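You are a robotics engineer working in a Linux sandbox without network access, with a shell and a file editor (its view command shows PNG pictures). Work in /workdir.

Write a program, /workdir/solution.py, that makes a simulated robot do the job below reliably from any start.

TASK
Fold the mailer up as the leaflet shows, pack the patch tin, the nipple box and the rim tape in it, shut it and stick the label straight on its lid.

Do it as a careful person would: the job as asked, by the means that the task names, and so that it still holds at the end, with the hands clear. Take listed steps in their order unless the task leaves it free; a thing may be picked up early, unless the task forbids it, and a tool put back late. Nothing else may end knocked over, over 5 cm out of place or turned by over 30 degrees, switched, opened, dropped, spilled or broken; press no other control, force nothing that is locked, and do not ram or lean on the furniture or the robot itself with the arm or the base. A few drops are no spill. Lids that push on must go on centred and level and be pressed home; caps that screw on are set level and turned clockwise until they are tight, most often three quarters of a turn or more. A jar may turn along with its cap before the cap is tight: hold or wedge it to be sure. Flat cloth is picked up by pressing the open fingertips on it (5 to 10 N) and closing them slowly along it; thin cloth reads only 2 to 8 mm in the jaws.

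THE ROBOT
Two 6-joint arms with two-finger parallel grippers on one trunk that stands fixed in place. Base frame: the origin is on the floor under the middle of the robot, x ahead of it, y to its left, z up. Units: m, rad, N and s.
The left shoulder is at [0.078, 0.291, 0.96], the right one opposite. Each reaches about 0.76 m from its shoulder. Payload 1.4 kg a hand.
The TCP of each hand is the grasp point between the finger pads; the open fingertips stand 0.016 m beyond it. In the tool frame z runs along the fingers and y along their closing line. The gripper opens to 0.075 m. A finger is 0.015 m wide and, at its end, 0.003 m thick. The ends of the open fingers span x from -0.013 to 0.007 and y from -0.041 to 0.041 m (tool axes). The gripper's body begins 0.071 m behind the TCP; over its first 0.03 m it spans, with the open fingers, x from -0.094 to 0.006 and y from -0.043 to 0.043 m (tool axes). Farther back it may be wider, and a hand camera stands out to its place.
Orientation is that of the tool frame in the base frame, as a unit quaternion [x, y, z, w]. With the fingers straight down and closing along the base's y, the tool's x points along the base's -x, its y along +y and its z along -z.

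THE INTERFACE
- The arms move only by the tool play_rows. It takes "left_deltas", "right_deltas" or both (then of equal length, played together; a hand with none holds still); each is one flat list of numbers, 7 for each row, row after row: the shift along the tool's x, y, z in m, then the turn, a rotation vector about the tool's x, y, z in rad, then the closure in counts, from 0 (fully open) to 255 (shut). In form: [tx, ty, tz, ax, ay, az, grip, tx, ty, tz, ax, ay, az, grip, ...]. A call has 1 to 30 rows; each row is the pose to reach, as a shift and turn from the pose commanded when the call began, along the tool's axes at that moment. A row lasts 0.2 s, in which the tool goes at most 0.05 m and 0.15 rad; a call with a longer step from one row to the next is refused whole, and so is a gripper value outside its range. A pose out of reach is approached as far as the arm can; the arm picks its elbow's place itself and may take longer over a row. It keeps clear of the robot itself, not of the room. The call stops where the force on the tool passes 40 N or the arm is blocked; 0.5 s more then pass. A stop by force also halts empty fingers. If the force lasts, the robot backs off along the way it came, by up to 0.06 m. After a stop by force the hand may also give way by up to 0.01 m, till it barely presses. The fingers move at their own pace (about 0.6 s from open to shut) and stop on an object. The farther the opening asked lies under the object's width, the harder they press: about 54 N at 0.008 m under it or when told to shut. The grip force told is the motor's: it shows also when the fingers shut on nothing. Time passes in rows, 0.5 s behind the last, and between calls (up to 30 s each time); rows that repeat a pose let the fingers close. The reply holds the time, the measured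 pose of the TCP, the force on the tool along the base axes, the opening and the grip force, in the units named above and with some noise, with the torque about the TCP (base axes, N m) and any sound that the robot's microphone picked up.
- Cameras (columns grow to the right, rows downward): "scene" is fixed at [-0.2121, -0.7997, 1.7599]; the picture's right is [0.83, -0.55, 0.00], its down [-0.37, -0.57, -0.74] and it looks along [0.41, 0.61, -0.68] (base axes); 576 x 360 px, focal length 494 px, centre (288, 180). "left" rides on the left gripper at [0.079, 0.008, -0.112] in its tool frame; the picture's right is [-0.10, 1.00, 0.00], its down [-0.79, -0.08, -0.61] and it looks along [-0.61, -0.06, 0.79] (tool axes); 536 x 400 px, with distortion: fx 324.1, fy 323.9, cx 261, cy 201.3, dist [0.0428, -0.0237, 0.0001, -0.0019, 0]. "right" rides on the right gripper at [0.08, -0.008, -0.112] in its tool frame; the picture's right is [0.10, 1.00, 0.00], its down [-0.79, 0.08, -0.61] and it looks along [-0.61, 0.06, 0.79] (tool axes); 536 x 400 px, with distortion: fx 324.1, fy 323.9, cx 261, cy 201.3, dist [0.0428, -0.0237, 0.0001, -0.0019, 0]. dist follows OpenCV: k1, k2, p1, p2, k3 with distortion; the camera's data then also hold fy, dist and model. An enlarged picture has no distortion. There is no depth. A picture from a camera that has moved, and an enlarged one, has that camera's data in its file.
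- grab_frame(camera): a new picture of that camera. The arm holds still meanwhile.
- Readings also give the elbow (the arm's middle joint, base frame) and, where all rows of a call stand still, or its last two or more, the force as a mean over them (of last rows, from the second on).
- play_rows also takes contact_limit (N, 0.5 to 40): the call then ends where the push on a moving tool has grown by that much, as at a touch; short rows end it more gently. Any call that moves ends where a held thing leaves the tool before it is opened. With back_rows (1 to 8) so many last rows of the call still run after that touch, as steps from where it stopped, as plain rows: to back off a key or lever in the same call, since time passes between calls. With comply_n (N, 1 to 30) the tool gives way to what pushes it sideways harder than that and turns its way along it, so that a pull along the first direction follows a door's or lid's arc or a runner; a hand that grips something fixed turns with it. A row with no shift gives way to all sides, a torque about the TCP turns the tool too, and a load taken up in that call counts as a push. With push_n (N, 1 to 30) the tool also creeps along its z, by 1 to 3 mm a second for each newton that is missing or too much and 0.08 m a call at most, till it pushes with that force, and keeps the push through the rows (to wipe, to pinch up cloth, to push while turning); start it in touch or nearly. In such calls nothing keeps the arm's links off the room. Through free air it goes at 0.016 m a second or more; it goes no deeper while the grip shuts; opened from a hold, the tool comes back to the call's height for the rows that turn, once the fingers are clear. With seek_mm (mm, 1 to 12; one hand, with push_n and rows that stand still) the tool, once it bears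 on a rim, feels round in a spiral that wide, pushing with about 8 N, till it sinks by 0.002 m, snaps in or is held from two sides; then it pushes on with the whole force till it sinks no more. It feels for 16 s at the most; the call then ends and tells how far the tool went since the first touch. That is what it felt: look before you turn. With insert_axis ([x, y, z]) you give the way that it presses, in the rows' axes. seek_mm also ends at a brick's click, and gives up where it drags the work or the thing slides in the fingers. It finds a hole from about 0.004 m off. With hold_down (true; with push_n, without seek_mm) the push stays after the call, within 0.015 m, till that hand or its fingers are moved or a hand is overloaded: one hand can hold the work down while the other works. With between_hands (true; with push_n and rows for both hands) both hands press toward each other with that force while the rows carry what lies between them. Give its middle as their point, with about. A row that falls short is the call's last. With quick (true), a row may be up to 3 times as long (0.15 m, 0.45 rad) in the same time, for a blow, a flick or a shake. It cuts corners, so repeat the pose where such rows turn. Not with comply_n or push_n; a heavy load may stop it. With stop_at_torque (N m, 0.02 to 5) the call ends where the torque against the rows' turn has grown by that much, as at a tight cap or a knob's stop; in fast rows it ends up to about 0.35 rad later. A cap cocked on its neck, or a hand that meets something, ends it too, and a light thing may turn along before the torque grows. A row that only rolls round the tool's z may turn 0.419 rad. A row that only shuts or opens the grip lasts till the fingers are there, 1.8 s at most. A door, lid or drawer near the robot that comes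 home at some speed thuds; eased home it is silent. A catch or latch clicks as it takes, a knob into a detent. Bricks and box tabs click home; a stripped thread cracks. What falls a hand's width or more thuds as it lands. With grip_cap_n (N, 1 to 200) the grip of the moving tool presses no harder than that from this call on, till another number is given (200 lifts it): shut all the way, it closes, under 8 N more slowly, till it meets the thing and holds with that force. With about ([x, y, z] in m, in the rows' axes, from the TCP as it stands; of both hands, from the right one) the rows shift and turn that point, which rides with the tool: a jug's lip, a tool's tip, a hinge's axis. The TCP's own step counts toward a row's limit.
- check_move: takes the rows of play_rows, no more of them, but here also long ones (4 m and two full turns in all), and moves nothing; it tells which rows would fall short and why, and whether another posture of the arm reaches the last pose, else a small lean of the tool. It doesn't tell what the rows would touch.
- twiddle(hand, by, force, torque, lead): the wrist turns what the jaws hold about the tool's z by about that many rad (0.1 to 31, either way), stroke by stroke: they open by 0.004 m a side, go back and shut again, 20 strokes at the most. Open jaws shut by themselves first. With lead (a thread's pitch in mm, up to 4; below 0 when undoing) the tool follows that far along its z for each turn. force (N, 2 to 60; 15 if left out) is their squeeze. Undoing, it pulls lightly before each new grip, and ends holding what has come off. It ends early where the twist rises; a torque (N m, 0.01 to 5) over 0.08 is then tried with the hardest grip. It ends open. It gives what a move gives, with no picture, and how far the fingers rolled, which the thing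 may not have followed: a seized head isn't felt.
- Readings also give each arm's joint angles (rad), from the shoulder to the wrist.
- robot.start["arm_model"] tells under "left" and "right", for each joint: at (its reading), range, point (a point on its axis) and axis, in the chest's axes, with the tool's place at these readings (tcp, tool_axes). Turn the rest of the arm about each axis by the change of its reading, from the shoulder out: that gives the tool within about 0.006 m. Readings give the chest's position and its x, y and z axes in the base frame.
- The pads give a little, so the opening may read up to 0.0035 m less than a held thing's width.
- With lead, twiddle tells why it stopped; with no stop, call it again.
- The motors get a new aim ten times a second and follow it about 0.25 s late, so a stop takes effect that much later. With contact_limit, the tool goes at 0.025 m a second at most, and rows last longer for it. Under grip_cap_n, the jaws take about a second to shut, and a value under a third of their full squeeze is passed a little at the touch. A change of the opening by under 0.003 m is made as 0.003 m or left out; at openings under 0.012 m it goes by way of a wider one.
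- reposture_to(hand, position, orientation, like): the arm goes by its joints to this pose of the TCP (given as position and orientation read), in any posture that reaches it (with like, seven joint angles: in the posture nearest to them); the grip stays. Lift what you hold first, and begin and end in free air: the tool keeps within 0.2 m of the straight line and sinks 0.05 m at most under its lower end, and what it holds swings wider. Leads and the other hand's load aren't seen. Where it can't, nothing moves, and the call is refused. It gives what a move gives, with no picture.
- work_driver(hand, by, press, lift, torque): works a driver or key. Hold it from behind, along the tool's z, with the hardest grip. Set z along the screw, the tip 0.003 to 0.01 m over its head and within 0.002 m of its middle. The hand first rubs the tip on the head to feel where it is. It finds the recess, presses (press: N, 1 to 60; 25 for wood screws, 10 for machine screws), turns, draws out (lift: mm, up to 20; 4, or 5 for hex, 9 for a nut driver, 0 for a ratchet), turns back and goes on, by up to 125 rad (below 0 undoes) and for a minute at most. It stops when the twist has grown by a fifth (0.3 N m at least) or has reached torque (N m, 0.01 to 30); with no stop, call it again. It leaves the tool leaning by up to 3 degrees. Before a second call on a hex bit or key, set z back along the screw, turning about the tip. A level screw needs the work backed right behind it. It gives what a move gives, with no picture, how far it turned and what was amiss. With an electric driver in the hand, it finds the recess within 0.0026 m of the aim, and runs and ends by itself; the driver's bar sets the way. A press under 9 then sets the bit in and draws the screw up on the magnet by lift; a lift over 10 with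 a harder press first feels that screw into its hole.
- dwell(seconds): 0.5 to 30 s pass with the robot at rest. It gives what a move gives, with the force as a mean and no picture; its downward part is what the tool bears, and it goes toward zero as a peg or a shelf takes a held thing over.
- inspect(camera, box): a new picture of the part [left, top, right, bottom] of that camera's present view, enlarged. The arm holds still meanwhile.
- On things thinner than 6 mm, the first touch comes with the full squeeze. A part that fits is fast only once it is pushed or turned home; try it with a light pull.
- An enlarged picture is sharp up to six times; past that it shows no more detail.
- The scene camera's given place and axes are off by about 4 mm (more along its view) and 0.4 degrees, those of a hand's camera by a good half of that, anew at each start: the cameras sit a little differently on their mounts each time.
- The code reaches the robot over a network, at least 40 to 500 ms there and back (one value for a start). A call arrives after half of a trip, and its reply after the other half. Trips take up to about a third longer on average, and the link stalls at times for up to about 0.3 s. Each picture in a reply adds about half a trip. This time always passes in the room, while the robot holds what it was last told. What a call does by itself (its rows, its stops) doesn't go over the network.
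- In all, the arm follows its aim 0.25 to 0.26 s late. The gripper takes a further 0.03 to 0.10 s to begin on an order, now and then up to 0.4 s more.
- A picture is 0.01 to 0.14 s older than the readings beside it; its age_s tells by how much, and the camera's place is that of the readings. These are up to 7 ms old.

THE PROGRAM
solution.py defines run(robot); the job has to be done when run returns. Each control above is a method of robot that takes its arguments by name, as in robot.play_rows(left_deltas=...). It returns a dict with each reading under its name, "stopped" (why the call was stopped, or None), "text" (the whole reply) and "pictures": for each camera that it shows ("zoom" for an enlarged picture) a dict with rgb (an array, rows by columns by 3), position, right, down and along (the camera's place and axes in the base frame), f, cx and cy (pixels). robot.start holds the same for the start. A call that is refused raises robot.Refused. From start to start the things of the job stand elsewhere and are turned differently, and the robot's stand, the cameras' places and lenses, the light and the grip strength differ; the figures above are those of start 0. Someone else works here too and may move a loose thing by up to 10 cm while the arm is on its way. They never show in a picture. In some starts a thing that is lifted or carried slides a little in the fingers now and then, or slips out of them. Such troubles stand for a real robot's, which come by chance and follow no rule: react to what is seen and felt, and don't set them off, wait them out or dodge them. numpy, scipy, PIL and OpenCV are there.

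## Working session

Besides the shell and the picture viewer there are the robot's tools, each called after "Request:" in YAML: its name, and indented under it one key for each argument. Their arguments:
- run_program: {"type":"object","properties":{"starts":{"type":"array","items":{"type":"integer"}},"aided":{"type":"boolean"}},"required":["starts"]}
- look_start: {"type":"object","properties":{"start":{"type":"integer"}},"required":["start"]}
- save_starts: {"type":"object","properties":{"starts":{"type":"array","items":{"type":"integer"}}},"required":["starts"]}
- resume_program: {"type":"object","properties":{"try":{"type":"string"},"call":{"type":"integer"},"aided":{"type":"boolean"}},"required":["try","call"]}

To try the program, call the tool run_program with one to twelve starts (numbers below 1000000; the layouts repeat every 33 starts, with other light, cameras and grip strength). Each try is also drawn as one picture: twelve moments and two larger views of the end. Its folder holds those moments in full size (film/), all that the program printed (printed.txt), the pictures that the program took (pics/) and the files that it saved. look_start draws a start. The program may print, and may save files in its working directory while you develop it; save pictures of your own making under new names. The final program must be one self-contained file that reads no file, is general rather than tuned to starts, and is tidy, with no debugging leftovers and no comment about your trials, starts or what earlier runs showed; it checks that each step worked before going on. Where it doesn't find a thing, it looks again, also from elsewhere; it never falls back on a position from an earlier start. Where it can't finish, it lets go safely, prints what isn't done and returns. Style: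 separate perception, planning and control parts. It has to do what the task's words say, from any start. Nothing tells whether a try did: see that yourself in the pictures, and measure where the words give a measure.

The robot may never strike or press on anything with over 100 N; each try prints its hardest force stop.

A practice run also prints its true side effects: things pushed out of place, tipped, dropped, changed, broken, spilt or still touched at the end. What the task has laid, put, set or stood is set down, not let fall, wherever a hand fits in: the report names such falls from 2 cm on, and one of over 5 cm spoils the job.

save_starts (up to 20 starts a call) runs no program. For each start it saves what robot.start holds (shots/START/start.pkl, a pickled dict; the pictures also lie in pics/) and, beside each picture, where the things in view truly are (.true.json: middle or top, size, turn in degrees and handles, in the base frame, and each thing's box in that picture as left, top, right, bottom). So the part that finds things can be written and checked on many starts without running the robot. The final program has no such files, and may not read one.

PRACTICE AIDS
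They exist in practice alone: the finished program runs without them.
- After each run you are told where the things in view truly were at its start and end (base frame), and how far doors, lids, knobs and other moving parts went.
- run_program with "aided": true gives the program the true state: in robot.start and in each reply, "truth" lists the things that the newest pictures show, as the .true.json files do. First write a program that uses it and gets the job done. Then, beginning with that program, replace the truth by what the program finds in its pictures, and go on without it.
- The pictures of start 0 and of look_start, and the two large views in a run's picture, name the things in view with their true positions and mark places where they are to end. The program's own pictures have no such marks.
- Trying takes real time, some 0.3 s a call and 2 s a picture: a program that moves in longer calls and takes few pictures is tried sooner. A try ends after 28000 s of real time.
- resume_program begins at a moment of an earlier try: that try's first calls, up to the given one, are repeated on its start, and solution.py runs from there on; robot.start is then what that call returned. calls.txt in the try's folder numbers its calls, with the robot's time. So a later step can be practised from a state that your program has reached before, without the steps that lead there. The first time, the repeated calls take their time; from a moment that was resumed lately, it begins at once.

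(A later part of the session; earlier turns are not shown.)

Request:
run_program:
  starts: [56,57,58,61,63,68,81,34,36,37,39,40]
  aided: true

```text
start 56: the program ran to its end; ended at 1959 s after 1105 calls; force stops 0; side effects: none; picture: runs/096_start56/film.png
truly, at the start (base frame, m): mailer middle [0.489, -0.052, 0.731], turned -136.0 degrees; patch tin middle [0.436, -0.384, 0.742], turned 79.0 degrees; mailer inside top [0.491, -0.055, 0.733], turned -136.0 degrees; nipple box middle [0.506, -0.402, 0.742], turned 70.0 degrees; rim tape middle [0.576, -0.425, 0.742], turned 75.0 degrees; label middle [0.48, 0.232, 0.805], turned -82.0 degrees; mailer right front ear middle [0.346, -0.062, 0.731], turned to -0.0 degrees (shut 90.0, open 0.0); mailer right inner wall middle [0.341, -0.193, 0.731], turned to 0.0 degrees (shut 90.0, open 0.0); mailer front wall middle [0.425, 0.015, 0.731], turned to 0.0 degrees (shut 90.0, open 0.0); mailer right wall top middle [0.369, -0.166, 0.731], turned to 0.0 degrees (shut 90.0, open 0.0); mailer right back ear middle [0.472, -0.195, 0.731], turned to 0.0 degrees (shut 90.0, open 0.0); mailer right outer wall middle [0.398, -0.139, 0.731], turned to -0.0 degrees (shut 90.0, open 0.0); mailer right lid wing middle [0.54, -0.257, 0.731], turned to 0.0 degrees (shut 90.0, open 0.0); spares tray middle [0.507, -0.404, 0.736], turned 75.0 degrees; mailer left front ear middle [0.505, 0.09, 0.731], turned to -0.0 degrees (shut 90.0, open 0.0); mailer back wall middle [0.553, -0.12, 0.731], turned to -0.0 degrees (shut 90.0, open 0.0)
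truly, at the end (base frame, m): mailer middle [0.377, -0.106, 0.731], turned -90.0 degrees; label middle [0.374, -0.122, 0.804], turned -89.0 degrees; mailer right wall top middle [0.377, -0.192, 0.805], turned to 85.4 degrees (shut 90.0, open 0.0); mailer left wall top middle [0.376, -0.021, 0.804], turned to 92.6 degrees (shut 90.0, open 0.0); mailer right front ear middle [0.346, -0.192, 0.767], turned to 89.5 degrees (shut 90.0, open 0.0); mailer right outer wall middle [0.377, -0.195, 0.768], turned to 89.6 degrees (shut 90.0, open 0.0); mailer right lid wing middle [0.379, -0.183, 0.775], turned to 90.1 degrees (shut 90.0, open 0.0); mailer right inner wall middle [0.377, -0.188, 0.769], turned to 94.0 degrees (shut 90.0, open 0.0); mailer left front ear middle [0.345, -0.022, 0.767], turned to 89.5 degrees (shut 90.0, open 0.0); mailer left outer wall middle [0.376, -0.018, 0.768], turned to 89.6 degrees (shut 90.0, open 0.0); mailer left inner wall middle [0.376, -0.025, 0.768], turned to 86.9 degrees (shut 90.0, open 0.0); mailer left lid wing middle [0.378, -0.031, 0.775], turned to 92.6 degrees (shut 90.0, open 0.0); label feeder middle [0.517, 0.237, 0.767], turned -82.0 degrees; mailer front wall middle [0.32, -0.107, 0.768], turned to 89.3 degrees (shut 90.0, open 0.0); mailer tuck flap middle [0.323, -0.107, 0.767], turned to 88.3 degrees (shut 90.0, open 0.0); mailer lid middle [0.377, -0.106, 0.802], turned to 91.4 degrees (shut 90.0, open 0.0)
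truly, parts that move: mailer right front ear turns from 90 (shut) to 0 (open) degrees: -0 at the start, -67.4 to 144.7 on the way, 89.5 at the end; mailer right inner wall turns from 90 (shut) to 0 (open) degrees: 0 at the start, -13 to 110.4 on the way, 94 at the end; mailer front wall turns from 90 (shut) to 0 (open) degrees: 0 at the start, 0 to 157.8 on the way, 89.3 at the end; mailer right wall top turns from 90 (shut) to 0 (open) degrees: 0 at the start, -0.7 to 98.4 on the way, 85.4 at the end; mailer right back ear turns from 90 (shut) to 0 (open) degrees: 0 at the start, -21.3 to 142.1 on the way, 89.5 at the end; mailer right outer wall turns from 90 (shut) to 0 (open) degrees: -0 at the start, -2.2 to 93.1 on the way, 89.6 at the end; mailer right lid wing turns from 90 (shut) to 0 (open) degrees: 0 at the start, 0 to 156 on the way, 90.1 at the end; mailer left front ear turns from 90 (shut) to 0 (open) degrees: -0 at the start, -67.4 to 145.6 on the way, 89.5 at the end
raise_front raise_back turn_ears_in raise_sides roll_sides pack crease_lid shut stick_label DONE
real 3677 s, cpu 285 s

start 57: the program ran to its end; ended at 1492 s after 959 calls; force stops 0; side effects: post tray was pushed out of place; picture: runs/096_start57/film.png
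truly, at the start (base frame, m): mailer middle [0.406, 0.15, 0.731], turned -123.0 degrees; patch tin middle [0.34, -0.32, 0.742], turned 153.0 degrees; mailer inside top [0.409, 0.148, 0.733], turned -123.0 degrees; nipple box middle [0.375, -0.257, 0.742], turned 144.0 degrees; rim tape middle [0.416, -0.195, 0.742], turned 149.0 degrees; label middle [0.318, 0.492, 0.805], turned -83.0 degrees; mailer front wall middle [0.328, 0.2, 0.731], turned to 0.0 degrees (shut 90.0, open 0.0); mailer right front ear middle [0.269, 0.107, 0.731], turned to -0.0 degrees (shut 90.0, open 0.0); mailer right outer wall middle [0.338, 0.045, 0.731], turned to -0.0 degrees (shut 90.0, open 0.0); mailer left front ear middle [0.389, 0.292, 0.731], turned to -0.0 degrees (shut 90.0, open 0.0); mailer back wall middle [0.484, 0.099, 0.731], turned to -0.0 degrees (shut 90.0, open 0.0); mailer left outer wall middle [0.474, 0.255, 0.731], turned to -0.0 degrees (shut 90.0, open 0.0); mailer right wall top middle [0.316, 0.011, 0.731], turned to 0.0 degrees (shut 90.0, open 0.0); mailer right back ear middle [0.423, 0.008, 0.731], turned to 0.0 degrees (shut 90.0, open 0.0); mailer right inner wall middle [0.295, -0.021, 0.731], turned to 0.0 degrees (shut 90.0, open 0.0); mailer left wall top middle [0.496, 0.288, 0.731], turned to 0.0 degrees (shut 90.0, open 0.0)
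truly, at the end (base frame, m): label middle [0.416, -0.131, 0.804], turned -90.0 degrees; mailer right wall top middle [0.418, -0.202, 0.805], turned to 87.5 degrees (shut 90.0, open 0.0); mailer right lid wing middle [0.419, -0.194, 0.775], turned to 89.2 degrees (shut 90.0, open 0.0); mailer right outer wall middle [0.418, -0.205, 0.768], turned to 89.6 degrees (shut 90.0, open 0.0); mailer right inner wall middle [0.418, -0.198, 0.769], turned to 92.0 degrees (shut 90.0, open 0.0); spares tray middle [0.386, -0.337, 0.736], turned 136.0 degrees; mailer lid middle [0.415, -0.116, 0.802], turned to 91.4 degrees (shut 90.0, open 0.0); mailer left wall top middle [0.412, -0.031, 0.804], turned to 91.6 degrees (shut 90.0, open 0.0); mailer left front ear middle [0.38, -0.032, 0.767], turned to 89.5 degrees (shut 90.0, open 0.0); mailer front wall middle [0.358, -0.118, 0.768], turned to 89.3 degrees (shut 90.0, open 0.0); mailer tuck flap middle [0.361, -0.118, 0.767], turned to 88.3 degrees (shut 90.0, open 0.0); mailer left outer wall middle [0.412, -0.028, 0.768], turned to 89.6 degrees (shut 90.0, open 0.0); mailer left lid wing middle [0.414, -0.039, 0.775], turned to 89.2 degrees (shut 90.0, open 0.0); mailer left inner wall middle [0.412, -0.035, 0.768], turned to 87.8 degrees (shut 90.0, open 0.0); mailer back wall middle [0.471, -0.115, 0.768], turned to 91.0 degrees (shut 90.0, open 0.0)
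truly, parts that move: mailer front wall turns from 90 (shut) to 0 (open) degrees: 0 at the start, 0 to 154.4 on the way, 89.3 at the end; mailer right front ear turns from 90 (shut) to 0 (open) degrees: -0 at the start, -56.4 to 143.2 on the way, 89.5 at the end; mailer right outer wall turns from 90 (shut) to 0 (open) degrees: -0 at the start, -0 to 93 on the way, 89.6 at the end; mailer left front ear turns from 90 (shut) to 0 (open) degrees: -0 at the start, -56.4 to 143.8 on the way, 89.5 at the end; mailer back wall turns from 90 (shut) to 0 (open) degrees: -0 at the start, -0 to 145.2 on the way, 91 at the end; mailer left outer wall turns from 90 (shut) to 0 (open) degrees: -0 at the start, -0 to 93.7 on the way, 89.6 at the end; mailer right wall top turns from 90 (shut) to 0 (open) degrees: 0 at the start, -0.1 to 97.8 on the way, 87.5 at the end; mailer right back ear turns from 90 (shut) to 0 (open) degrees: 0 at the start, -8.4 to 140.8 on the way, 89.5 at the end
raise_front raise_back turn_ears_in raise_sides roll_sides pack crease_lid shut stick_label DONE
real 2785 s, cpu 247 s

start 58: the program ran to its end; ended at 1453 s after 916 calls; force stops 0; side effects: none; picture: runs/096_start58/film.png
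truly, at the start (base frame, m): mailer middle [0.357, 0.097, 0.731], turned -113.0 degrees; patch tin middle [0.375, -0.298, 0.742], turned 115.0 degrees; mailer inside top [0.361, 0.095, 0.733], turned -113.0 degrees; nipple box middle [0.442, -0.271, 0.742], turned 106.0 degrees; rim tape middle [0.512, -0.248, 0.742], turned 111.0 degrees; label middle [0.38, 0.431, 0.805], turned -58.0 degrees; mailer left outer wall middle [0.406, 0.212, 0.731], turned to -0.0 degrees (shut 90.0, open 0.0); mailer left front ear middle [0.315, 0.234, 0.731], turned to -0.0 degrees (shut 90.0, open 0.0); mailer front wall middle [0.272, 0.132, 0.731], turned to 0.0 degrees (shut 90.0, open 0.0); mailer left wall top middle [0.421, 0.249, 0.731], turned to 0.0 degrees (shut 90.0, open 0.0); mailer left back ear middle [0.484, 0.163, 0.731], turned to 0.0 degrees (shut 90.0, open 0.0); mailer back wall middle [0.443, 0.061, 0.731], turned to -0.0 degrees (shut 90.0, open 0.0); mailer left inner wall middle [0.436, 0.285, 0.731], turned to 0.0 degrees (shut 90.0, open 0.0); mailer right front ear middle [0.23, 0.03, 0.731], turned to -0.0 degrees (shut 90.0, open 0.0); mailer right outer wall middle [0.309, -0.019, 0.731], turned to -0.0 degrees (shut 90.0, open 0.0); mailer right back ear middle [0.399, -0.04, 0.731], turned to 0.0 degrees (shut 90.0, open 0.0)
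truly, at the end (base frame, m): label middle [0.387, -0.118, 0.804], turned -97.0 degrees; mailer right wall top middle [0.376, -0.191, 0.805], turned to 88.2 degrees (shut 90.0, open 0.0); mailer left wall top middle [0.395, -0.021, 0.804], turned to 91.0 degrees (shut 90.0, open 0.0); mailer right lid wing middle [0.379, -0.182, 0.775], turned to 90.7 degrees (shut 90.0, open 0.0); mailer right outer wall middle [0.376, -0.194, 0.768], turned to 89.6 degrees (shut 90.0, open 0.0); mailer right inner wall middle [0.376, -0.187, 0.769], turned to 91.2 degrees (shut 90.0, open 0.0); mailer left outer wall middle [0.396, -0.018, 0.768], turned to 89.6 degrees (shut 90.0, open 0.0); mailer left lid wing middle [0.396, -0.029, 0.775], turned to 89.2 degrees (shut 90.0, open 0.0); mailer left inner wall middle [0.395, -0.025, 0.768], turned to 88.5 degrees (shut 90.0, open 0.0); mailer lid middle [0.386, -0.106, 0.802], turned to 91.4 degrees (shut 90.0, open 0.0); spares tray middle [0.444, -0.272, 0.736], turned 111.0 degrees; mailer front wall middle [0.329, -0.1, 0.768], turned to 89.3 degrees (shut 90.0, open 0.0); mailer tuck flap middle [0.332, -0.1, 0.767], turned to 88.3 degrees (shut 90.0, open 0.0); mailer back wall middle [0.441, -0.112, 0.768], turned to 91.0 degrees (shut 90.0, open 0.0); label feeder middle [0.412, 0.451, 0.767], turned -59.0 degrees; blue nipple driver middle [0.462, 0.59, 0.796], turned -90.0 degrees
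truly, parts that move: mailer left outer wall turns from 90 (shut) to 0 (open) degrees: -0 at the start, -2.3 to 94.6 on the way, 89.6 at the end; mailer left front ear turns from 90 (shut) to 0 (open) degrees: -0 at the start, -44.6 to 142.8 on the way, 89.5 at the end; mailer front wall turns from 90 (shut) to 0 (open) degrees: 0 at the start, 0 to 152.5 on the way, 89.3 at the end; mailer left wall top turns from 90 (shut) to 0 (open) degrees: 0 at the start, -0.5 to 99.2 on the way, 91 at the end; mailer left back ear turns from 90 (shut) to 0 (open) degrees: 0 at the start, -20.2 to 142.9 on the way, 89.5 at the end; mailer back wall turns from 90 (shut) to 0 (open) degrees: -0 at the start, -0.2 to 146 on the way, 91 at the end; mailer left inner wall turns from 90 (shut) to 0 (open) degrees: 0 at the start, -2.8 to 103.4 on the way, 88.5 at the end; mailer right front ear turns from 90 (shut) to 0 (open) degrees: -0 at the start, -23.5 to 146 on the way, 89.5 at the end
raise_front raise_back turn_ears_in raise_sides roll_sides pack crease_lid shut stick_label DONE
real 2782 s, cpu 201 s

start 61: the program ran to its end; ended at 1643 s after 1001 calls; force stops 0; side effects: none; picture: runs/096_start61/film.png
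truly, at the start (base frame, m): mailer middle [0.34, 0.143, 0.731], turned -97.0 degrees; patch tin middle [0.415, -0.249, 0.742], turned -100.0 degrees; mailer inside top [0.344, 0.143, 0.733], turned -97.0 degrees; nipple box middle [0.344, -0.234, 0.742], turned -109.0 degrees; rim tape middle [0.273, -0.212, 0.742], turned -104.0 degrees; label middle [0.389, 0.501, 0.805], turned -103.0 degrees; mailer left outer wall middle [0.355, 0.268, 0.731], turned to -0.0 degrees (shut 90.0, open 0.0); mailer left front ear middle [0.262, 0.263, 0.731], turned to -0.0 degrees (shut 90.0, open 0.0); mailer front wall middle [0.248, 0.154, 0.731], turned to 0.0 degrees (shut 90.0, open 0.0); mailer left wall top middle [0.359, 0.307, 0.731], turned to 0.0 degrees (shut 90.0, open 0.0); mailer left back ear middle [0.444, 0.242, 0.731], turned to 0.0 degrees (shut 90.0, open 0.0); mailer back wall middle [0.433, 0.133, 0.731], turned to -0.0 degrees (shut 90.0, open 0.0); mailer left inner wall middle [0.364, 0.346, 0.731], turned to 0.0 degrees (shut 90.0, open 0.0); mailer right outer wall middle [0.326, 0.019, 0.731], turned to -0.0 degrees (shut 90.0, open 0.0); mailer right front ear middle [0.237, 0.045, 0.731], turned to -0.0 degrees (shut 90.0, open 0.0); mailer right back ear middle [0.419, 0.023, 0.731], turned to 0.0 degrees (shut 90.0, open 0.0)
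truly, at the end (base frame, m): label middle [0.377, -0.123, 0.804], turned -91.0 degrees; mailer right wall top middle [0.375, -0.191, 0.805], turned to 89.7 degrees (shut 90.0, open 0.0); mailer right lid wing middle [0.377, -0.184, 0.775], turned to 89.2 degrees (shut 90.0, open 0.0); mailer right outer wall middle [0.375, -0.195, 0.768], turned to 89.6 degrees (shut 90.0, open 0.0); mailer right inner wall middle [0.375, -0.188, 0.769], turned to 89.7 degrees (shut 90.0, open 0.0); spares tray middle [0.332, -0.259, 0.736], turned -97.0 degrees; mailer lid middle [0.377, -0.106, 0.802], turned to 91.4 degrees (shut 90.0, open 0.0); mailer left wall top middle [0.378, -0.021, 0.805], turned to 88.3 degrees (shut 90.0, open 0.0); mailer left front ear middle [0.346, -0.021, 0.767], turned to 89.5 degrees (shut 90.0, open 0.0); mailer front wall middle [0.32, -0.105, 0.768], turned to 89.3 degrees (shut 90.0, open 0.0); mailer tuck flap middle [0.323, -0.105, 0.767], turned to 88.3 degrees (shut 90.0, open 0.0); mailer left outer wall middle [0.378, -0.018, 0.768], turned to 89.6 degrees (shut 90.0, open 0.0); mailer left lid wing middle [0.38, -0.029, 0.775], turned to 89.4 degrees (shut 90.0, open 0.0); mailer left inner wall middle [0.378, -0.025, 0.769], turned to 91.2 degrees (shut 90.0, open 0.0); mailer back wall middle [0.432, -0.107, 0.768], turned to 91.0 degrees (shut 90.0, open 0.0)
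truly, parts that move: mailer left outer wall turns from 90 (shut) to 0 (open) degrees: -0 at the start, -0 to 94 on the way, 89.6 at the end; mailer left front ear turns from 90 (shut) to 0 (open) degrees: -0 at the start, -42.2 to 144.5 on the way, 89.5 at the end; mailer front wall turns from 90 (shut) to 0 (open) degrees: 0 at the start, 0 to 150.5 on the way, 89.3 at the end; mailer left wall top turns from 90 (shut) to 0 (open) degrees: 0 at the start, 0 to 99.3 on the way, 88.3 at the end; mailer left back ear turns from 90 (shut) to 0 (open) degrees: 0 at the start, -20.5 to 143.2 on the way, 89.5 at the end; mailer back wall turns from 90 (shut) to 0 (open) degrees: -0 at the start, -0.5 to 146 on the way, 91 at the end; mailer left inner wall turns from 90 (shut) to 0 (open) degrees: 0 at the start, -8 to 109.4 on the way, 91.2 at the end; mailer right outer wall turns from 90 (shut) to 0 (open) degrees: -0 at the start, -0 to 93.6 on the way, 89.6 at the end
raise_front raise_back turn_ears_in raise_sides roll_sides pack crease_lid shut stick_label DONE
real 3076 s, cpu 253 s

start 63: the program ran to its end; ended at 1607 s after 881 calls; force stops 0; side effects: none; picture: runs/096_start63/film.png
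truly, at the start (base frame, m): mailer middle [0.419, 0.153, 0.731], turned -66.0 degrees; patch tin middle [0.67, -0.19, 0.742], turned -48.0 degrees; mailer inside top [0.423, 0.155, 0.733], turned -66.0 degrees; nipple box middle [0.615, -0.236, 0.742], turned -57.0 degrees; rim tape middle [0.555, -0.279, 0.742], turned -52.0 degrees; label middle [0.443, 0.477, 0.805], turned -109.0 degrees; mailer front wall middle [0.334, 0.116, 0.731], turned to 0.0 degrees (shut 90.0, open 0.0); mailer left front ear middle [0.291, 0.217, 0.731], turned to -0.0 degrees (shut 90.0, open 0.0); mailer left outer wall middle [0.369, 0.268, 0.731], turned to -0.0 degrees (shut 90.0, open 0.0); mailer right front ear middle [0.379, 0.015, 0.731], turned to -0.0 degrees (shut 90.0, open 0.0); mailer back wall middle [0.505, 0.19, 0.731], turned to -0.0 degrees (shut 90.0, open 0.0); mailer right outer wall middle [0.469, 0.038, 0.731], turned to -0.0 degrees (shut 90.0, open 0.0); mailer left wall top middle [0.353, 0.304, 0.731], turned to 0.0 degrees (shut 90.0, open 0.0); mailer left back ear middle [0.459, 0.291, 0.731], turned to 0.0 degrees (shut 90.0, open 0.0); mailer right wall top middle [0.485, 0.002, 0.731], turned to 0.0 degrees (shut 90.0, open 0.0); mailer right back ear middle [0.547, 0.089, 0.731], turned to 0.0 degrees (shut 90.0, open 0.0)
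truly, at the end (base frame, m): mailer middle [0.374, -0.15, 0.731], turned -89.0 degrees; label middle [0.378, -0.155, 0.804], turned -90.0 degrees; mailer left wall top middle [0.372, -0.064, 0.805], turned to 89.0 degrees (shut 90.0, open 0.0); mailer right wall top middle [0.376, -0.235, 0.804], turned to 91.3 degrees (shut 90.0, open 0.0); mailer right front ear middle [0.344, -0.235, 0.767], turned to 89.5 degrees (shut 90.0, open 0.0); mailer left outer wall middle [0.372, -0.061, 0.768], turned to 89.6 degrees (shut 90.0, open 0.0); mailer left lid wing middle [0.374, -0.073, 0.775], turned to 90.3 degrees (shut 90.0, open 0.0); mailer left inner wall middle [0.372, -0.068, 0.769], turned to 90.4 degrees (shut 90.0, open 0.0); mailer right outer wall middle [0.376, -0.238, 0.768], turned to 89.6 degrees (shut 90.0, open 0.0); mailer right lid wing middle [0.377, -0.227, 0.775], turned to 90.0 degrees (shut 90.0, open 0.0); mailer right inner wall middle [0.376, -0.231, 0.768], turned to 88.1 degrees (shut 90.0, open 0.0); mailer front wall middle [0.317, -0.151, 0.768], turned to 89.3 degrees (shut 90.0, open 0.0); mailer tuck flap middle [0.32, -0.151, 0.767], turned to 88.3 degrees (shut 90.0, open 0.0); mailer lid middle [0.374, -0.15, 0.802], turned to 91.4 degrees (shut 90.0, open 0.0); mailer back wall middle [0.43, -0.149, 0.768], turned to 91.0 degrees (shut 90.0, open 0.0); label feeder middle [0.48, 0.465, 0.767], turned -110.0 degrees
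truly, parts that move: mailer front wall turns from 90 (shut) to 0 (open) degrees: 0 at the start, 0 to 151.2 on the way, 89.3 at the end; mailer left front ear turns from 90 (shut) to 0 (open) degrees: -0 at the start, -39.8 to 143.9 on the way, 89.5 at the end; mailer left outer wall turns from 90 (shut) to 0 (open) degrees: -0 at the start, -1.5 to 93.7 on the way, 89.6 at the end; mailer right front ear turns from 90 (shut) to 0 (open) degrees: -0 at the start, -39.8 to 145.6 on the way, 89.5 at the end; mailer back wall turns from 90 (shut) to 0 (open) degrees: -0 at the start, -0.1 to 142.9 on the way, 91 at the end; mailer right outer wall turns from 90 (shut) to 0 (open) degrees: -0 at the start, -0 to 93.8 on the way, 89.6 at the end; mailer left wall top turns from 90 (shut) to 0 (open) degrees: 0 at the start, -1.5 to 99.8 on the way, 89 at the end; mailer left back ear turns from 90 (shut) to 0 (open) degrees: 0 at the start, -20.4 to 142 on the way, 89.5 at the end
raise_front raise_back turn_ears_in raise_sides roll_sides pack crease_lid shut stick_label DONE
real 2912 s, cpu 190 s

start 68: the program ran to its end; ended at 2042 s after 976 calls; force stops 1, the hardest at 41 N; side effects: none; picture: runs/096_start68/film.png
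truly, at the start (base frame, m): mailer middle [0.41, -0.025, 0.731], turned -89.0 degrees; patch tin middle [0.672, -0.395, 0.742], turned -129.0 degrees; mailer inside top [0.414, -0.025, 0.733], turned -89.0 degrees; nipple box middle [0.619, -0.347, 0.742], turned -138.0 degrees; rim tape middle [0.567, -0.293, 0.742], turned -133.0 degrees; label middle [0.496, 0.321, 0.805], turned -100.0 degrees; mailer left front ear middle [0.316, 0.084, 0.731], turned to 0.0 degrees (shut 90.0, open 0.0); mailer left outer wall middle [0.407, 0.1, 0.731], turned to -0.0 degrees (shut 90.0, open 0.0); mailer front wall middle [0.317, -0.027, 0.731], turned to -0.0 degrees (shut 90.0, open 0.0); mailer left wall top middle [0.406, 0.14, 0.731], turned to 0.0 degrees (shut 90.0, open 0.0); mailer left inner wall middle [0.406, 0.179, 0.731], turned to 0.0 degrees (shut 90.0, open 0.0); mailer left back ear middle [0.499, 0.087, 0.731], turned to 0.0 degrees (shut 90.0, open 0.0); mailer back wall middle [0.503, -0.023, 0.731], turned to -0.0 degrees (shut 90.0, open 0.0); mailer right front ear middle [0.321, -0.137, 0.731], turned to -0.0 degrees (shut 90.0, open 0.0); mailer right outer wall middle [0.413, -0.15, 0.731], turned to -0.0 degrees (shut 90.0, open 0.0); mailer left lid wing middle [0.592, 0.083, 0.731], turned to 0.0 degrees (shut 90.0, open 0.0)
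truly, at the end (base frame, m): mailer middle [0.385, -0.149, 0.731], turned -89.0 degrees; label middle [0.387, -0.162, 0.804], turned -90.0 degrees; mailer right wall top middle [0.386, -0.234, 0.805], turned to 85.7 degrees (shut 90.0, open 0.0); mailer right front ear middle [0.354, -0.234, 0.767], turned to 89.5 degrees (shut 90.0, open 0.0); mailer left wall top middle [0.384, -0.063, 0.804], turned to 92.1 degrees (shut 90.0, open 0.0); mailer right outer wall middle [0.386, -0.237, 0.768], turned to 89.6 degrees (shut 90.0, open 0.0); mailer right lid wing middle [0.387, -0.225, 0.775], turned to 92.2 degrees (shut 90.0, open 0.0); mailer right inner wall middle [0.386, -0.23, 0.769], turned to 93.7 degrees (shut 90.0, open 0.0); mailer left outer wall middle [0.384, -0.06, 0.768], turned to 89.6 degrees (shut 90.0, open 0.0); mailer left lid wing middle [0.386, -0.072, 0.775], turned to 91.7 degrees (shut 90.0, open 0.0); mailer left inner wall middle [0.384, -0.067, 0.768], turned to 87.3 degrees (shut 90.0, open 0.0); mailer front wall middle [0.328, -0.149, 0.768], turned to 89.3 degrees (shut 90.0, open 0.0); mailer tuck flap middle [0.331, -0.149, 0.767], turned to 88.3 degrees (shut 90.0, open 0.0); mailer lid middle [0.385, -0.149, 0.802], turned to 91.4 degrees (shut 90.0, open 0.0); label feeder middle [0.532, 0.315, 0.767], turned -100.0 degrees; mailer back wall middle [0.44, -0.148, 0.768], turned to 91.0 degrees (shut 90.0, open 0.0)
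truly, parts that move: mailer left front ear turns from 90 (shut) to 0 (open) degrees: 0 at the start, -42.1 to 146.9 on the way, 89.5 at the end; mailer left outer wall turns from 90 (shut) to 0 (open) degrees: -0 at the start, -0 to 93.3 on the way, 89.6 at the end; mailer front wall turns from 90 (shut) to 0 (open) degrees: -0 at the start, -0 to 151.8 on the way, 89.3 at the end; mailer left wall top turns from 90 (shut) to 0 (open) degrees: 0 at the start, 0 to 99.5 on the way, 92.1 at the end; mailer left inner wall turns from 90 (shut) to 0 (open) degrees: 0 at the start, -5.2 to 110.1 on the way, 87.3 at the end; mailer left back ear turns from 90 (shut) to 0 (open) degrees: 0 at the start, -9.3 to 143.5 on the way, 89.5 at the end; mailer back wall turns from 90 (shut) to 0 (open) degrees: -0 at the start, -0.5 to 145.6 on the way, 91 at the end; mailer right front ear turns from 90 (shut) to 0 (open) degrees: -0 at the start, -42.1 to 144.7 on the way, 89.5 at the end
raise_front raise_back turn_ears_in raise_sides roll_sides pack crease_lid shut stick_label DONE
real 3521 s, cpu 233 s

start 81: the program ran to its end; ended at 1141 s after 586 calls; force stops 6, the hardest at 57 N; side effects: none; picture: runs/096_start81/film.png
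truly, at the start (base frame, m): mailer middle [0.409, -0.049, 0.731], turned -115.0 degrees; patch tin middle [0.408, -0.476, 0.742], turned -153.0 degrees; mailer inside top [0.413, -0.051, 0.733], turned -115.0 degrees; nipple box middle [0.379, -0.41, 0.742], turned -162.0 degrees; rim tape middle [0.354, -0.34, 0.742], turned -157.0 degrees; label middle [0.332, 0.328, 0.805], turned -93.0 degrees; blue nipple driver middle [0.412, 0.49, 0.796], turned -90.0 degrees; label feeder middle [0.369, 0.326, 0.767], turned -93.0 degrees; driver holder middle [0.41, 0.49, 0.753], turned -90.0 degrees; spares tray middle [0.38, -0.407, 0.736], turned -157.0 degrees; mailer right inner wall middle [0.323, -0.234, 0.731], turned to 0.0 degrees (shut 90.0, open 0.0); mailer right wall top middle [0.339, -0.199, 0.731], turned to 0.0 degrees (shut 90.0, open 0.0); mailer right outer wall middle [0.356, -0.163, 0.731], turned to -0.0 degrees (shut 90.0, open 0.0); mailer right back ear middle [0.446, -0.188, 0.731], turned to 0.0 degrees (shut 90.0, open 0.0); front wheel middle [0.405, 0.745, 0.93], turned -90.0 degrees; mailer right lid wing middle [0.532, -0.222, 0.731], turned to 0.0 degrees (shut 90.0, open 0.0)
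truly, at the end (base frame, m): mailer middle [0.4, -0.014, 0.731], turned -84.0 degrees; patch tin middle [0.408, -0.476, 0.742], turned -153.0 degrees; mailer inside top [0.404, -0.013, 0.733], turned -84.0 degrees; nipple box middle [0.379, -0.41, 0.742], turned -162.0 degrees; rim tape middle [0.354, -0.34, 0.742], turned -157.0 degrees; label middle [0.332, 0.328, 0.805], turned -93.0 degrees; mailer right inner wall middle [0.413, -0.142, 0.829], turned to 10.2 degrees (shut 90.0, open 0.0); mailer left inner wall middle [0.383, 0.142, 0.822], turned to 4.6 degrees (shut 90.0, open 0.0); mailer left wall top middle [0.385, 0.128, 0.785], turned to 20.6 degrees (shut 90.0, open 0.0); mailer right lid wing middle [0.479, -0.11, 0.858], turned to -0.1 degrees (shut 90.0, open 0.0); mailer right wall top middle [0.414, -0.149, 0.791], turned to 40.6 degrees (shut 90.0, open 0.0); mailer left front ear middle [0.361, 0.068, 0.766], turned to 87.9 degrees (shut 90.0, open 0.0); mailer left lid wing middle [0.456, 0.097, 0.858], turned to 0.1 degrees (shut 90.0, open 0.0); mailer left outer wall middle [0.387, 0.1, 0.757], turned to 44.0 degrees (shut 90.0, open 0.0); mailer right front ear middle [0.379, -0.102, 0.766], turned to 88.1 degrees (shut 90.0, open 0.0); mailer right outer wall middle [0.412, -0.125, 0.759], turned to 49.5 degrees (shut 90.0, open 0.0)
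truly, parts that move: mailer right inner wall turns from 90 (shut) to 0 (open) degrees: 0 at the start, -1.5 to 22.5 on the way, 10.2 at the end; mailer right wall top turns from 90 (shut) to 0 (open) degrees: 0 at the start, -1.6 to 72.5 on the way, 40.6 at the end; mailer right outer wall turns from 90 (shut) to 0 (open) degrees: -0 at the start, -1.7 to 92.9 on the way, 49.5 at the end; mailer right back ear turns from 90 (shut) to 0 (open) degrees: 0 at the start, -9.6 to 143.1 on the way, 86.7 at the end; mailer right lid wing turns from 90 (shut) to 0 (open) degrees: 0 at the start, -0.1 to 0.1 on the way, -0.1 at the end; mailer left inner wall turns from 90 (shut) to 0 (open) degrees: 0 at the start, -0.5 to 16.3 on the way, 4.6 at the end; mailer right front ear turns from 90 (shut) to 0 (open) degrees: -0 at the start, -53.7 to 144.4 on the way, 88.1 at the end; mailer left front ear turns from 90 (shut) to 0 (open) degrees: -0 at the start, -53.7 to 144.9 on the way, 87.9 at the end
raise_front raise_back turn_ears_in raise_sides FAILED Trouble('a side wall does not click home (stopped in row 2 (right hand): the force on the tool passed its limit at 48 N (the readings are from after the stop))')
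real 1981 s, cpu 152 s

start 34: the program ran to its end; ended at 1728 s after 803 calls; force stops 6, the hardest at 54 N; side effects: none; picture: runs/096_start34/film.png
truly, at the start (base frame, m): mailer middle [0.398, 0.161, 0.731], turned -109.0 degrees; patch tin middle [0.415, -0.182, 0.742], turned -10.0 degrees; mailer inside top [0.402, 0.16, 0.733], turned -109.0 degrees; nipple box middle [0.399, -0.252, 0.742], turned -19.0 degrees; rim tape middle [0.377, -0.323, 0.742], turned -14.0 degrees; label middle [0.426, 0.468, 0.805], turned -68.0 degrees; mailer right inner wall middle [0.331, -0.031, 0.731], turned to 0.0 degrees (shut 90.0, open 0.0); mailer front wall middle [0.31, 0.192, 0.731], turned to 0.0 degrees (shut 90.0, open 0.0); mailer left front ear middle [0.348, 0.296, 0.731], turned to -0.0 degrees (shut 90.0, open 0.0); mailer left outer wall middle [0.439, 0.279, 0.731], turned to -0.0 degrees (shut 90.0, open 0.0); mailer right wall top middle [0.344, 0.006, 0.731], turned to 0.0 degrees (shut 90.0, open 0.0); mailer left wall top middle [0.452, 0.317, 0.731], turned to 0.0 degrees (shut 90.0, open 0.0); mailer back wall middle [0.486, 0.131, 0.731], turned to -0.0 degrees (shut 90.0, open 0.0); mailer left back ear middle [0.521, 0.235, 0.731], turned to 0.0 degrees (shut 90.0, open 0.0); mailer right outer wall middle [0.357, 0.043, 0.731], turned to -0.0 degrees (shut 90.0, open 0.0); mailer left inner wall middle [0.465, 0.354, 0.731], turned to 0.0 degrees (shut 90.0, open 0.0)
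truly, at the end (base frame, m): mailer middle [0.376, 0.116, 0.731], turned -76.0 degrees; patch tin middle [0.451, -0.187, 0.742], turned -20.0 degrees; mailer inside top [0.38, 0.117, 0.733], turned -76.0 degrees; nipple box middle [0.424, -0.254, 0.742], turned -29.0 degrees; rim tape middle [0.39, -0.319, 0.742], turned -24.0 degrees; label middle [0.426, 0.468, 0.805], turned -68.0 degrees; mailer left inner wall middle [0.338, 0.268, 0.822], turned to 4.9 degrees (shut 90.0, open 0.0); mailer right inner wall middle [0.408, -0.01, 0.829], turned to 9.2 degrees (shut 90.0, open 0.0); mailer left wall top middle [0.342, 0.254, 0.786], turned to 19.8 degrees (shut 90.0, open 0.0); mailer right wall top middle [0.41, -0.015, 0.791], turned to 40.8 degrees (shut 90.0, open 0.0); mailer left lid wing middle [0.416, 0.233, 0.859], turned to 0.1 degrees (shut 90.0, open 0.0); mailer left front ear middle [0.327, 0.192, 0.766], turned to 88.0 degrees (shut 90.0, open 0.0); mailer right lid wing middle [0.467, 0.032, 0.858], turned to -1.3 degrees (shut 90.0, open 0.0); mailer left outer wall middle [0.348, 0.227, 0.757], turned to 44.2 degrees (shut 90.0, open 0.0); mailer right front ear middle [0.369, 0.026, 0.766], turned to 88.2 degrees (shut 90.0, open 0.0); mailer right outer wall middle [0.404, 0.007, 0.759], turned to 49.5 degrees (shut 90.0, open 0.0)
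truly, parts that move: mailer right inner wall turns from 90 (shut) to 0 (open) degrees: 0 at the start, 0 to 22.6 on the way, 9.2 at the end; mailer front wall turns from 90 (shut) to 0 (open) degrees: 0 at the start, 0 to 155.8 on the way, 92.4 at the end; mailer left front ear turns from 90 (shut) to 0 (open) degrees: -0 at the start, -56.2 to 144.3 on the way, 88 at the end; mailer left outer wall turns from 90 (shut) to 0 (open) degrees: -0 at the start, -1.6 to 94.2 on the way, 44.2 at the end; mailer right wall top turns from 90 (shut) to 0 (open) degrees: 0 at the start, 0 to 71.4 on the way, 40.8 at the end; mailer left wall top turns from 90 (shut) to 0 (open) degrees: 0 at the start, -1.6 to 43.5 on the way, 19.8 at the end; mailer back wall turns from 90 (shut) to 0 (open) degrees: -0 at the start, -0.7 to 146.2 on the way, 85.7 at the end; mailer left back ear turns from 90 (shut) to 0 (open) degrees: 0 at the start, -6.6 to 147 on the way, 83.4 at the end
raise_front raise_back turn_ears_in raise_sides FAILED Trouble('a side wall does not click home (stopped in row 2 (right hand): the force on the tool passed its limit at 50 N (the readings are from after the stop))')
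real 2816 s, cpu 436 s

start 36: the program ran to its end; ended at 1550 s after 934 calls; force stops 0; side effects: none; picture: runs/096_start36/film.png
truly, at the start (base frame, m): mailer middle [0.408, 0.012, 0.731], turned -91.0 degrees; patch tin middle [0.557, -0.332, 0.742], turned 161.0 degrees; mailer inside top [0.412, 0.012, 0.733], turned -91.0 degrees; nipple box middle [0.583, -0.265, 0.742], turned 152.0 degrees; rim tape middle [0.616, -0.199, 0.742], turned 157.0 degrees; label middle [0.422, 0.416, 0.805], turned -115.0 degrees; mailer left outer wall middle [0.409, 0.137, 0.731], turned to -0.0 degrees (shut 90.0, open 0.0); mailer left wall top middle [0.41, 0.177, 0.731], turned to 0.0 degrees (shut 90.0, open 0.0); mailer left front ear middle [0.318, 0.123, 0.731], turned to -0.0 degrees (shut 90.0, open 0.0); mailer left inner wall middle [0.41, 0.216, 0.731], turned to 0.0 degrees (shut 90.0, open 0.0); mailer left back ear middle [0.501, 0.121, 0.731], turned to 0.0 degrees (shut 90.0, open 0.0); mailer front wall middle [0.315, 0.013, 0.731], turned to 0.0 degrees (shut 90.0, open 0.0); mailer back wall middle [0.501, 0.011, 0.731], turned to -0.0 degrees (shut 90.0, open 0.0); mailer left lid wing middle [0.593, 0.114, 0.731], turned to 0.0 degrees (shut 90.0, open 0.0); label feeder middle [0.456, 0.4, 0.767], turned -115.0 degrees; mailer right front ear middle [0.315, -0.097, 0.731], turned to -0.0 degrees (shut 90.0, open 0.0)
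truly, at the end (base frame, m): mailer middle [0.405, -0.149, 0.731], turned -90.0 degrees; label middle [0.404, -0.165, 0.804], turned -88.0 degrees; mailer left wall top middle [0.404, -0.063, 0.804], turned to 92.2 degrees (shut 90.0, open 0.0); mailer right wall top middle [0.405, -0.234, 0.805], turned to 86.9 degrees (shut 90.0, open 0.0); mailer left outer wall middle [0.404, -0.06, 0.768], turned to 89.6 degrees (shut 90.0, open 0.0); mailer right front ear middle [0.373, -0.234, 0.767], turned to 89.5 degrees (shut 90.0, open 0.0); mailer left lid wing middle [0.406, -0.071, 0.775], turned to 89.6 degrees (shut 90.0, open 0.0); mailer left inner wall middle [0.404, -0.067, 0.768], turned to 87.2 degrees (shut 90.0, open 0.0); mailer right outer wall middle [0.405, -0.237, 0.768], turned to 89.6 degrees (shut 90.0, open 0.0); mailer right lid wing middle [0.407, -0.226, 0.775], turned to 90.1 degrees (shut 90.0, open 0.0); mailer right inner wall middle [0.405, -0.23, 0.769], turned to 92.5 degrees (shut 90.0, open 0.0); mailer front wall middle [0.348, -0.149, 0.768], turned to 89.3 degrees (shut 90.0, open 0.0); mailer tuck flap middle [0.351, -0.149, 0.767], turned to 88.3 degrees (shut 90.0, open 0.0); mailer lid middle [0.405, -0.149, 0.802], turned to 91.4 degrees (shut 90.0, open 0.0); mailer back wall middle [0.46, -0.148, 0.768], turned to 91.0 degrees (shut 90.0, open 0.0); label feeder middle [0.456, 0.4, 0.767], turned -115.0 degrees
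truly, parts that move: mailer left outer wall turns from 90 (shut) to 0 (open) degrees: -0 at the start, -1.5 to 94 on the way, 89.6 at the end; mailer left wall top turns from 90 (shut) to 0 (open) degrees: 0 at the start, -1.6 to 99.3 on the way, 92.2 at the end; mailer left front ear turns from 90 (shut) to 0 (open) degrees: -0 at the start, -27.8 to 143.6 on the way, 89.5 at the end; mailer left inner wall turns from 90 (shut) to 0 (open) degrees: 0 at the start, -6.6 to 99.8 on the way, 87.2 at the end; mailer left back ear turns from 90 (shut) to 0 (open) degrees: 0 at the start, -20.1 to 142.1 on the way, 89.5 at the end; mailer front wall turns from 90 (shut) to 0 (open) degrees: 0 at the start, 0 to 148.4 on the way, 89.3 at the end; mailer back wall turns from 90 (shut) to 0 (open) degrees: -0 at the start, -0.1 to 145.4 on the way, 91 at the end; mailer left lid wing turns from 90 (shut) to 0 (open) degrees: 0 at the start, 0 to 158.1 on the way, 89.6 at the end
raise_front raise_back turn_ears_in raise_sides roll_sides pack crease_lid shut stick_label DONE
real 2821 s, cpu 255 s

start 37: the program ran to its end; ended at 1825 s after 1151 calls; force stops 0; side effects: post label is still touched; picture: runs/096_start37/film.png
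truly, at the start (base frame, m): mailer middle [0.334, 0.095, 0.731], turned -122.0 degrees; patch tin middle [0.413, -0.346, 0.742], turned -125.0 degrees; mailer inside top [0.337, 0.093, 0.733], turned -122.0 degrees; nipple box middle [0.356, -0.303, 0.742], turned -134.0 degrees; rim tape middle [0.3, -0.253, 0.742], turned -129.0 degrees; label middle [0.264, 0.411, 0.805], turned -86.0 degrees; spares tray middle [0.355, -0.3, 0.736], turned -129.0 degrees; mailer right lid wing middle [0.435, -0.09, 0.731], turned to 0.0 degrees (shut 90.0, open 0.0); mailer right back ear middle [0.354, -0.047, 0.731], turned to 0.0 degrees (shut 90.0, open 0.0); mailer right front ear middle [0.198, 0.05, 0.731], turned to -0.0 degrees (shut 90.0, open 0.0); mailer front wall middle [0.255, 0.144, 0.731], turned to 0.0 degrees (shut 90.0, open 0.0); mailer right outer wall middle [0.268, -0.011, 0.731], turned to -0.0 degrees (shut 90.0, open 0.0); mailer right inner wall middle [0.226, -0.078, 0.731], turned to 0.0 degrees (shut 90.0, open 0.0); mailer right wall top middle [0.247, -0.045, 0.731], turned to 0.0 degrees (shut 90.0, open 0.0); mailer back wall middle [0.413, 0.046, 0.731], turned to -0.0 degrees (shut 90.0, open 0.0); mailer left front ear middle [0.314, 0.237, 0.731], turned to -0.0 degrees (shut 90.0, open 0.0)
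truly, at the end (base frame, m): label middle [0.272, 0.149, 0.922], turned 131.0 degrees; mailer right wall top middle [0.382, -0.176, 0.805], turned to 88.5 degrees (shut 90.0, open 0.0); mailer right lid wing middle [0.384, -0.168, 0.775], turned to 89.2 degrees (shut 90.0, open 0.0); mailer right outer wall middle [0.382, -0.18, 0.768], turned to 89.6 degrees (shut 90.0, open 0.0); mailer right inner wall middle [0.382, -0.173, 0.769], turned to 90.9 degrees (shut 90.0, open 0.0); spares tray middle [0.355, -0.302, 0.736], turned -128.0 degrees; mailer lid middle [0.382, -0.091, 0.802], turned to 91.4 degrees (shut 90.0, open 0.0); mailer left wall top middle [0.382, -0.006, 0.804], turned to 92.1 degrees (shut 90.0, open 0.0); mailer front wall middle [0.325, -0.091, 0.768], turned to 89.3 degrees (shut 90.0, open 0.0); mailer tuck flap middle [0.328, -0.091, 0.767], turned to 88.3 degrees (shut 90.0, open 0.0); mailer left front ear middle [0.35, -0.006, 0.767], turned to 89.5 degrees (shut 90.0, open 0.0); mailer left outer wall middle [0.382, -0.003, 0.768], turned to 89.6 degrees (shut 90.0, open 0.0); mailer left lid wing middle [0.384, -0.015, 0.775], turned to 90.9 degrees (shut 90.0, open 0.0); mailer left inner wall middle [0.382, -0.01, 0.768], turned to 87.3 degrees (shut 90.0, open 0.0); mailer back wall middle [0.438, -0.091, 0.768], turned to 91.0 degrees (shut 90.0, open 0.0); label feeder middle [0.301, 0.414, 0.767], turned -86.0 degrees
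truly, parts that move: mailer right lid wing turns from 90 (shut) to 0 (open) degrees: 0 at the start, 0 to 153.9 on the way, 89.2 at the end; mailer right back ear turns from 90 (shut) to 0 (open) degrees: 0 at the start, -10.5 to 142.4 on the way, 89.5 at the end; mailer right front ear turns from 90 (shut) to 0 (open) degrees: -0 at the start, -27.8 to 144.5 on the way, 89.5 at the end; mailer front wall turns from 90 (shut) to 0 (open) degrees: 0 at the start, 0 to 154.3 on the way, 89.3 at the end; mailer right outer wall turns from 90 (shut) to 0 (open) degrees: -0 at the start, -1.4 to 93.3 on the way, 89.6 at the end; mailer right inner wall turns from 90 (shut) to 0 (open) degrees: 0 at the start, -1.5 to 110.4 on the way, 90.9 at the end; mailer right wall top turns from 90 (shut) to 0 (open) degrees: 0 at the start, -1.5 to 97.8 on the way, 88.5 at the end; mailer back wall turns from 90 (shut) to 0 (open) degrees: -0 at the start, -0.2 to 146.4 on the way, 91 at the end
raise_front raise_back turn_ears_in raise_sides roll_sides pack crease_lid shut FAILED Trouble('the label does not get onto the lid (the label is not in sight)')
real 3353 s, cpu 260 s

start 39: the program ran to its end; ended at 1857 s after 914 calls; force stops 0; side effects: none; picture: runs/096_start39/film.png
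truly, at the start (base frame, m): mailer middle [0.436, -0.002, 0.731], turned -57.0 degrees; patch tin middle [0.351, -0.472, 0.742], turned 160.0 degrees; nipple box middle [0.378, -0.405, 0.742], turned 151.0 degrees; rim tape middle [0.412, -0.339, 0.742], turned 156.0 degrees; label middle [0.45, 0.326, 0.805], turned -84.0 degrees; blue nipple driver middle [0.462, 0.49, 0.796], turned -90.0 degrees; rim plug middle [0.353, 0.476, 0.752], turned -90.0 degrees; rim plug middle [0.353, 0.512, 0.752], turned -90.0 degrees; spares tray middle [0.381, -0.404, 0.736], turned 156.0 degrees; driver holder middle [0.46, 0.49, 0.753], turned -90.0 degrees; rim plug middle [0.353, 0.548, 0.752], turned -90.0 degrees; label feeder middle [0.487, 0.33, 0.767], turned -84.0 degrees; plug rack middle [0.335, 0.53, 0.741], turned -90.0 degrees; rim plug middle [0.353, 0.584, 0.752], turned -90.0 degrees; mailer right front ear middle [0.419, -0.144, 0.731], turned to -0.0 degrees (shut 90.0, open 0.0); front wheel middle [0.455, 0.745, 0.93], turned -90.0 degrees
truly, at the end (base frame, m): mailer middle [0.382, -0.148, 0.731], turned -90.0 degrees; label middle [0.384, -0.16, 0.804], turned -91.0 degrees; mailer right wall top middle [0.382, -0.233, 0.805], turned to 89.2 degrees (shut 90.0, open 0.0); mailer right lid wing middle [0.384, -0.225, 0.775], turned to 90.0 degrees (shut 90.0, open 0.0); mailer right outer wall middle [0.382, -0.237, 0.768], turned to 89.6 degrees (shut 90.0, open 0.0); mailer right inner wall middle [0.382, -0.229, 0.769], turned to 90.2 degrees (shut 90.0, open 0.0); mailer left wall top middle [0.383, -0.063, 0.804], turned to 90.8 degrees (shut 90.0, open 0.0); mailer left front ear middle [0.351, -0.063, 0.767], turned to 89.5 degrees (shut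 90.0, open 0.0); spares tray middle [0.382, -0.404, 0.736], turned 156.0 degrees; mailer lid middle [0.383, -0.148, 0.802], turned to 91.4 degrees (shut 90.0, open 0.0); mailer left outer wall middle [0.383, -0.06, 0.768], turned to 89.6 degrees (shut 90.0, open 0.0); mailer left lid wing middle [0.385, -0.071, 0.775], turned to 90.6 degrees (shut 90.0, open 0.0); mailer left inner wall middle [0.383, -0.067, 0.768], turned to 88.6 degrees (shut 90.0, open 0.0); mailer front wall middle [0.326, -0.148, 0.768], turned to 89.3 degrees (shut 90.0, open 0.0); mailer tuck flap middle [0.329, -0.148, 0.767], turned to 88.3 degrees (shut 90.0, open 0.0); mailer back wall middle [0.438, -0.149, 0.768], turned to 91.0 degrees (shut 90.0, open 0.0)
truly, parts that move: mailer right front ear turns from 90 (shut) to 0 (open) degrees: -0 at the start, -30.7 to 143.9 on the way, 89.5 at the end; mailer left inner wall turns from 90 (shut) to 0 (open) degrees: 0 at the start, -9.7 to 106.6 on the way, 88.6 at the end; mailer left wall top turns from 90 (shut) to 0 (open) degrees: 0 at the start, -0.4 to 99.3 on the way, 90.8 at the end; mailer left front ear turns from 90 (shut) to 0 (open) degrees: -0 at the start, -30.7 to 140.9 on the way, 89.5 at the end; mailer left outer wall turns from 90 (shut) to 0 (open) degrees: -0 at the start, -1.8 to 93.6 on the way, 89.6 at the end; mailer left back ear turns from 90 (shut) to 0 (open) degrees: 0 at the start, -19.7 to 143.7 on the way, 89.5 at the end; mailer front wall turns from 90 (shut) to 0 (open) degrees: 0 at the start, 0 to 149.1 on the way, 89.3 at the end; mailer back wall turns from 90 (shut) to 0 (open) degrees: -0 at the start, -0 to 145.3 on the way, 91 at the end
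raise_front raise_back turn_ears_in raise_sides roll_sides pack crease_lid shut stick_label DONE
real 3281 s, cpu 200 s

start 40: the program ran to its end; ended at 1401 s after 902 calls; force stops 0; side effects: none; picture: runs/096_start40/film.png
truly, at the start (base frame, m): mailer middle [0.441, 0.087, 0.731], turned -74.0 degrees; patch tin middle [0.497, -0.241, 0.742], turned 110.0 degrees; mailer inside top [0.445, 0.088, 0.733], turned -74.0 degrees; nipple box middle [0.566, -0.22, 0.742], turned 101.0 degrees; rim tape middle [0.638, -0.203, 0.742], turned 106.0 degrees; label middle [0.454, 0.435, 0.805], turned -113.0 degrees; blue nipple driver middle [0.462, 0.59, 0.796], turned -90.0 degrees; rim plug middle [0.317, 0.576, 0.752], turned -90.0 degrees; rim plug middle [0.353, 0.576, 0.752], turned -90.0 degrees; rim plug middle [0.317, 0.612, 0.752], turned -90.0 degrees; rim plug middle [0.353, 0.612, 0.752], turned -90.0 degrees; rim plug middle [0.317, 0.648, 0.752], turned -90.0 degrees; rim plug middle [0.353, 0.648, 0.752], turned -90.0 degrees; plug rack middle [0.335, 0.63, 0.741], turned -90.0 degrees; rim plug middle [0.317, 0.684, 0.752], turned -90.0 degrees; driver holder middle [0.46, 0.59, 0.753], turned -90.0 degrees
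truly, at the end (base frame, m): mailer middle [0.379, -0.152, 0.731], turned -95.0 degrees; label middle [0.383, -0.16, 0.804], turned -96.0 degrees; mailer left wall top middle [0.386, -0.067, 0.804], turned to 90.6 degrees (shut 90.0, open 0.0); mailer right wall top middle [0.372, -0.237, 0.804], turned to 91.2 degrees (shut 90.0, open 0.0); mailer right front ear middle [0.34, -0.234, 0.767], turned to 89.5 degrees (shut 90.0, open 0.0); mailer left outer wall middle [0.386, -0.064, 0.768], turned to 89.6 degrees (shut 90.0, open 0.0); mailer left lid wing middle [0.387, -0.075, 0.775], turned to 89.5 degrees (shut 90.0, open 0.0); mailer left inner wall middle [0.386, -0.071, 0.768], turned to 88.9 degrees (shut 90.0, open 0.0); mailer right outer wall middle [0.372, -0.24, 0.768], turned to 89.6 degrees (shut 90.0, open 0.0); mailer right lid wing middle [0.374, -0.229, 0.775], turned to 89.2 degrees (shut 90.0, open 0.0); mailer right inner wall middle [0.372, -0.233, 0.768], turned to 88.2 degrees (shut 90.0, open 0.0); mailer front wall middle [0.322, -0.147, 0.768], turned to 89.3 degrees (shut 90.0, open 0.0); mailer tuck flap middle [0.325, -0.147, 0.767], turned to 88.3 degrees (shut 90.0, open 0.0); mailer lid middle [0.379, -0.152, 0.802], turned to 91.4 degrees (shut 90.0, open 0.0); mailer back wall middle [0.435, -0.157, 0.768], turned to 91.0 degrees (shut 90.0, open 0.0); label feeder middle [0.489, 0.421, 0.767], turned -114.0 degrees
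truly, parts that move: mailer left inner wall turns from 90 (shut) to 0 (open) degrees: 0 at the start, -10.3 to 103.5 on the way, 88.9 at the end; mailer left wall top turns from 90 (shut) to 0 (open) degrees: 0 at the start, -1.6 to 99.5 on the way, 90.6 at the end; mailer left front ear turns from 90 (shut) to 0 (open) degrees: -0 at the start, -19.6 to 142.9 on the way, 89.5 at the end; mailer left outer wall turns from 90 (shut) to 0 (open) degrees: -0 at the start, -1.6 to 93.6 on the way, 89.6 at the end; mailer front wall turns from 90 (shut) to 0 (open) degrees: 0 at the start, 0 to 151 on the way, 89.3 at the end; mailer left back ear turns from 90 (shut) to 0 (open) degrees: 0 at the start, -21.8 to 144.8 on the way, 89.5 at the end; mailer back wall turns from 90 (shut) to 0 (open) degrees: -0 at the start, -0 to 146.3 on the way, 91 at the end; mailer right front ear turns from 90 (shut) to 0 (open) degrees: -0 at the start, -38.9 to 144 on the way, 89.5 at the end
raise_front raise_back turn_ears_in raise_sides roll_sides pack crease_lid shut stick_label DONE
real 2676 s, cpu 193 s
```

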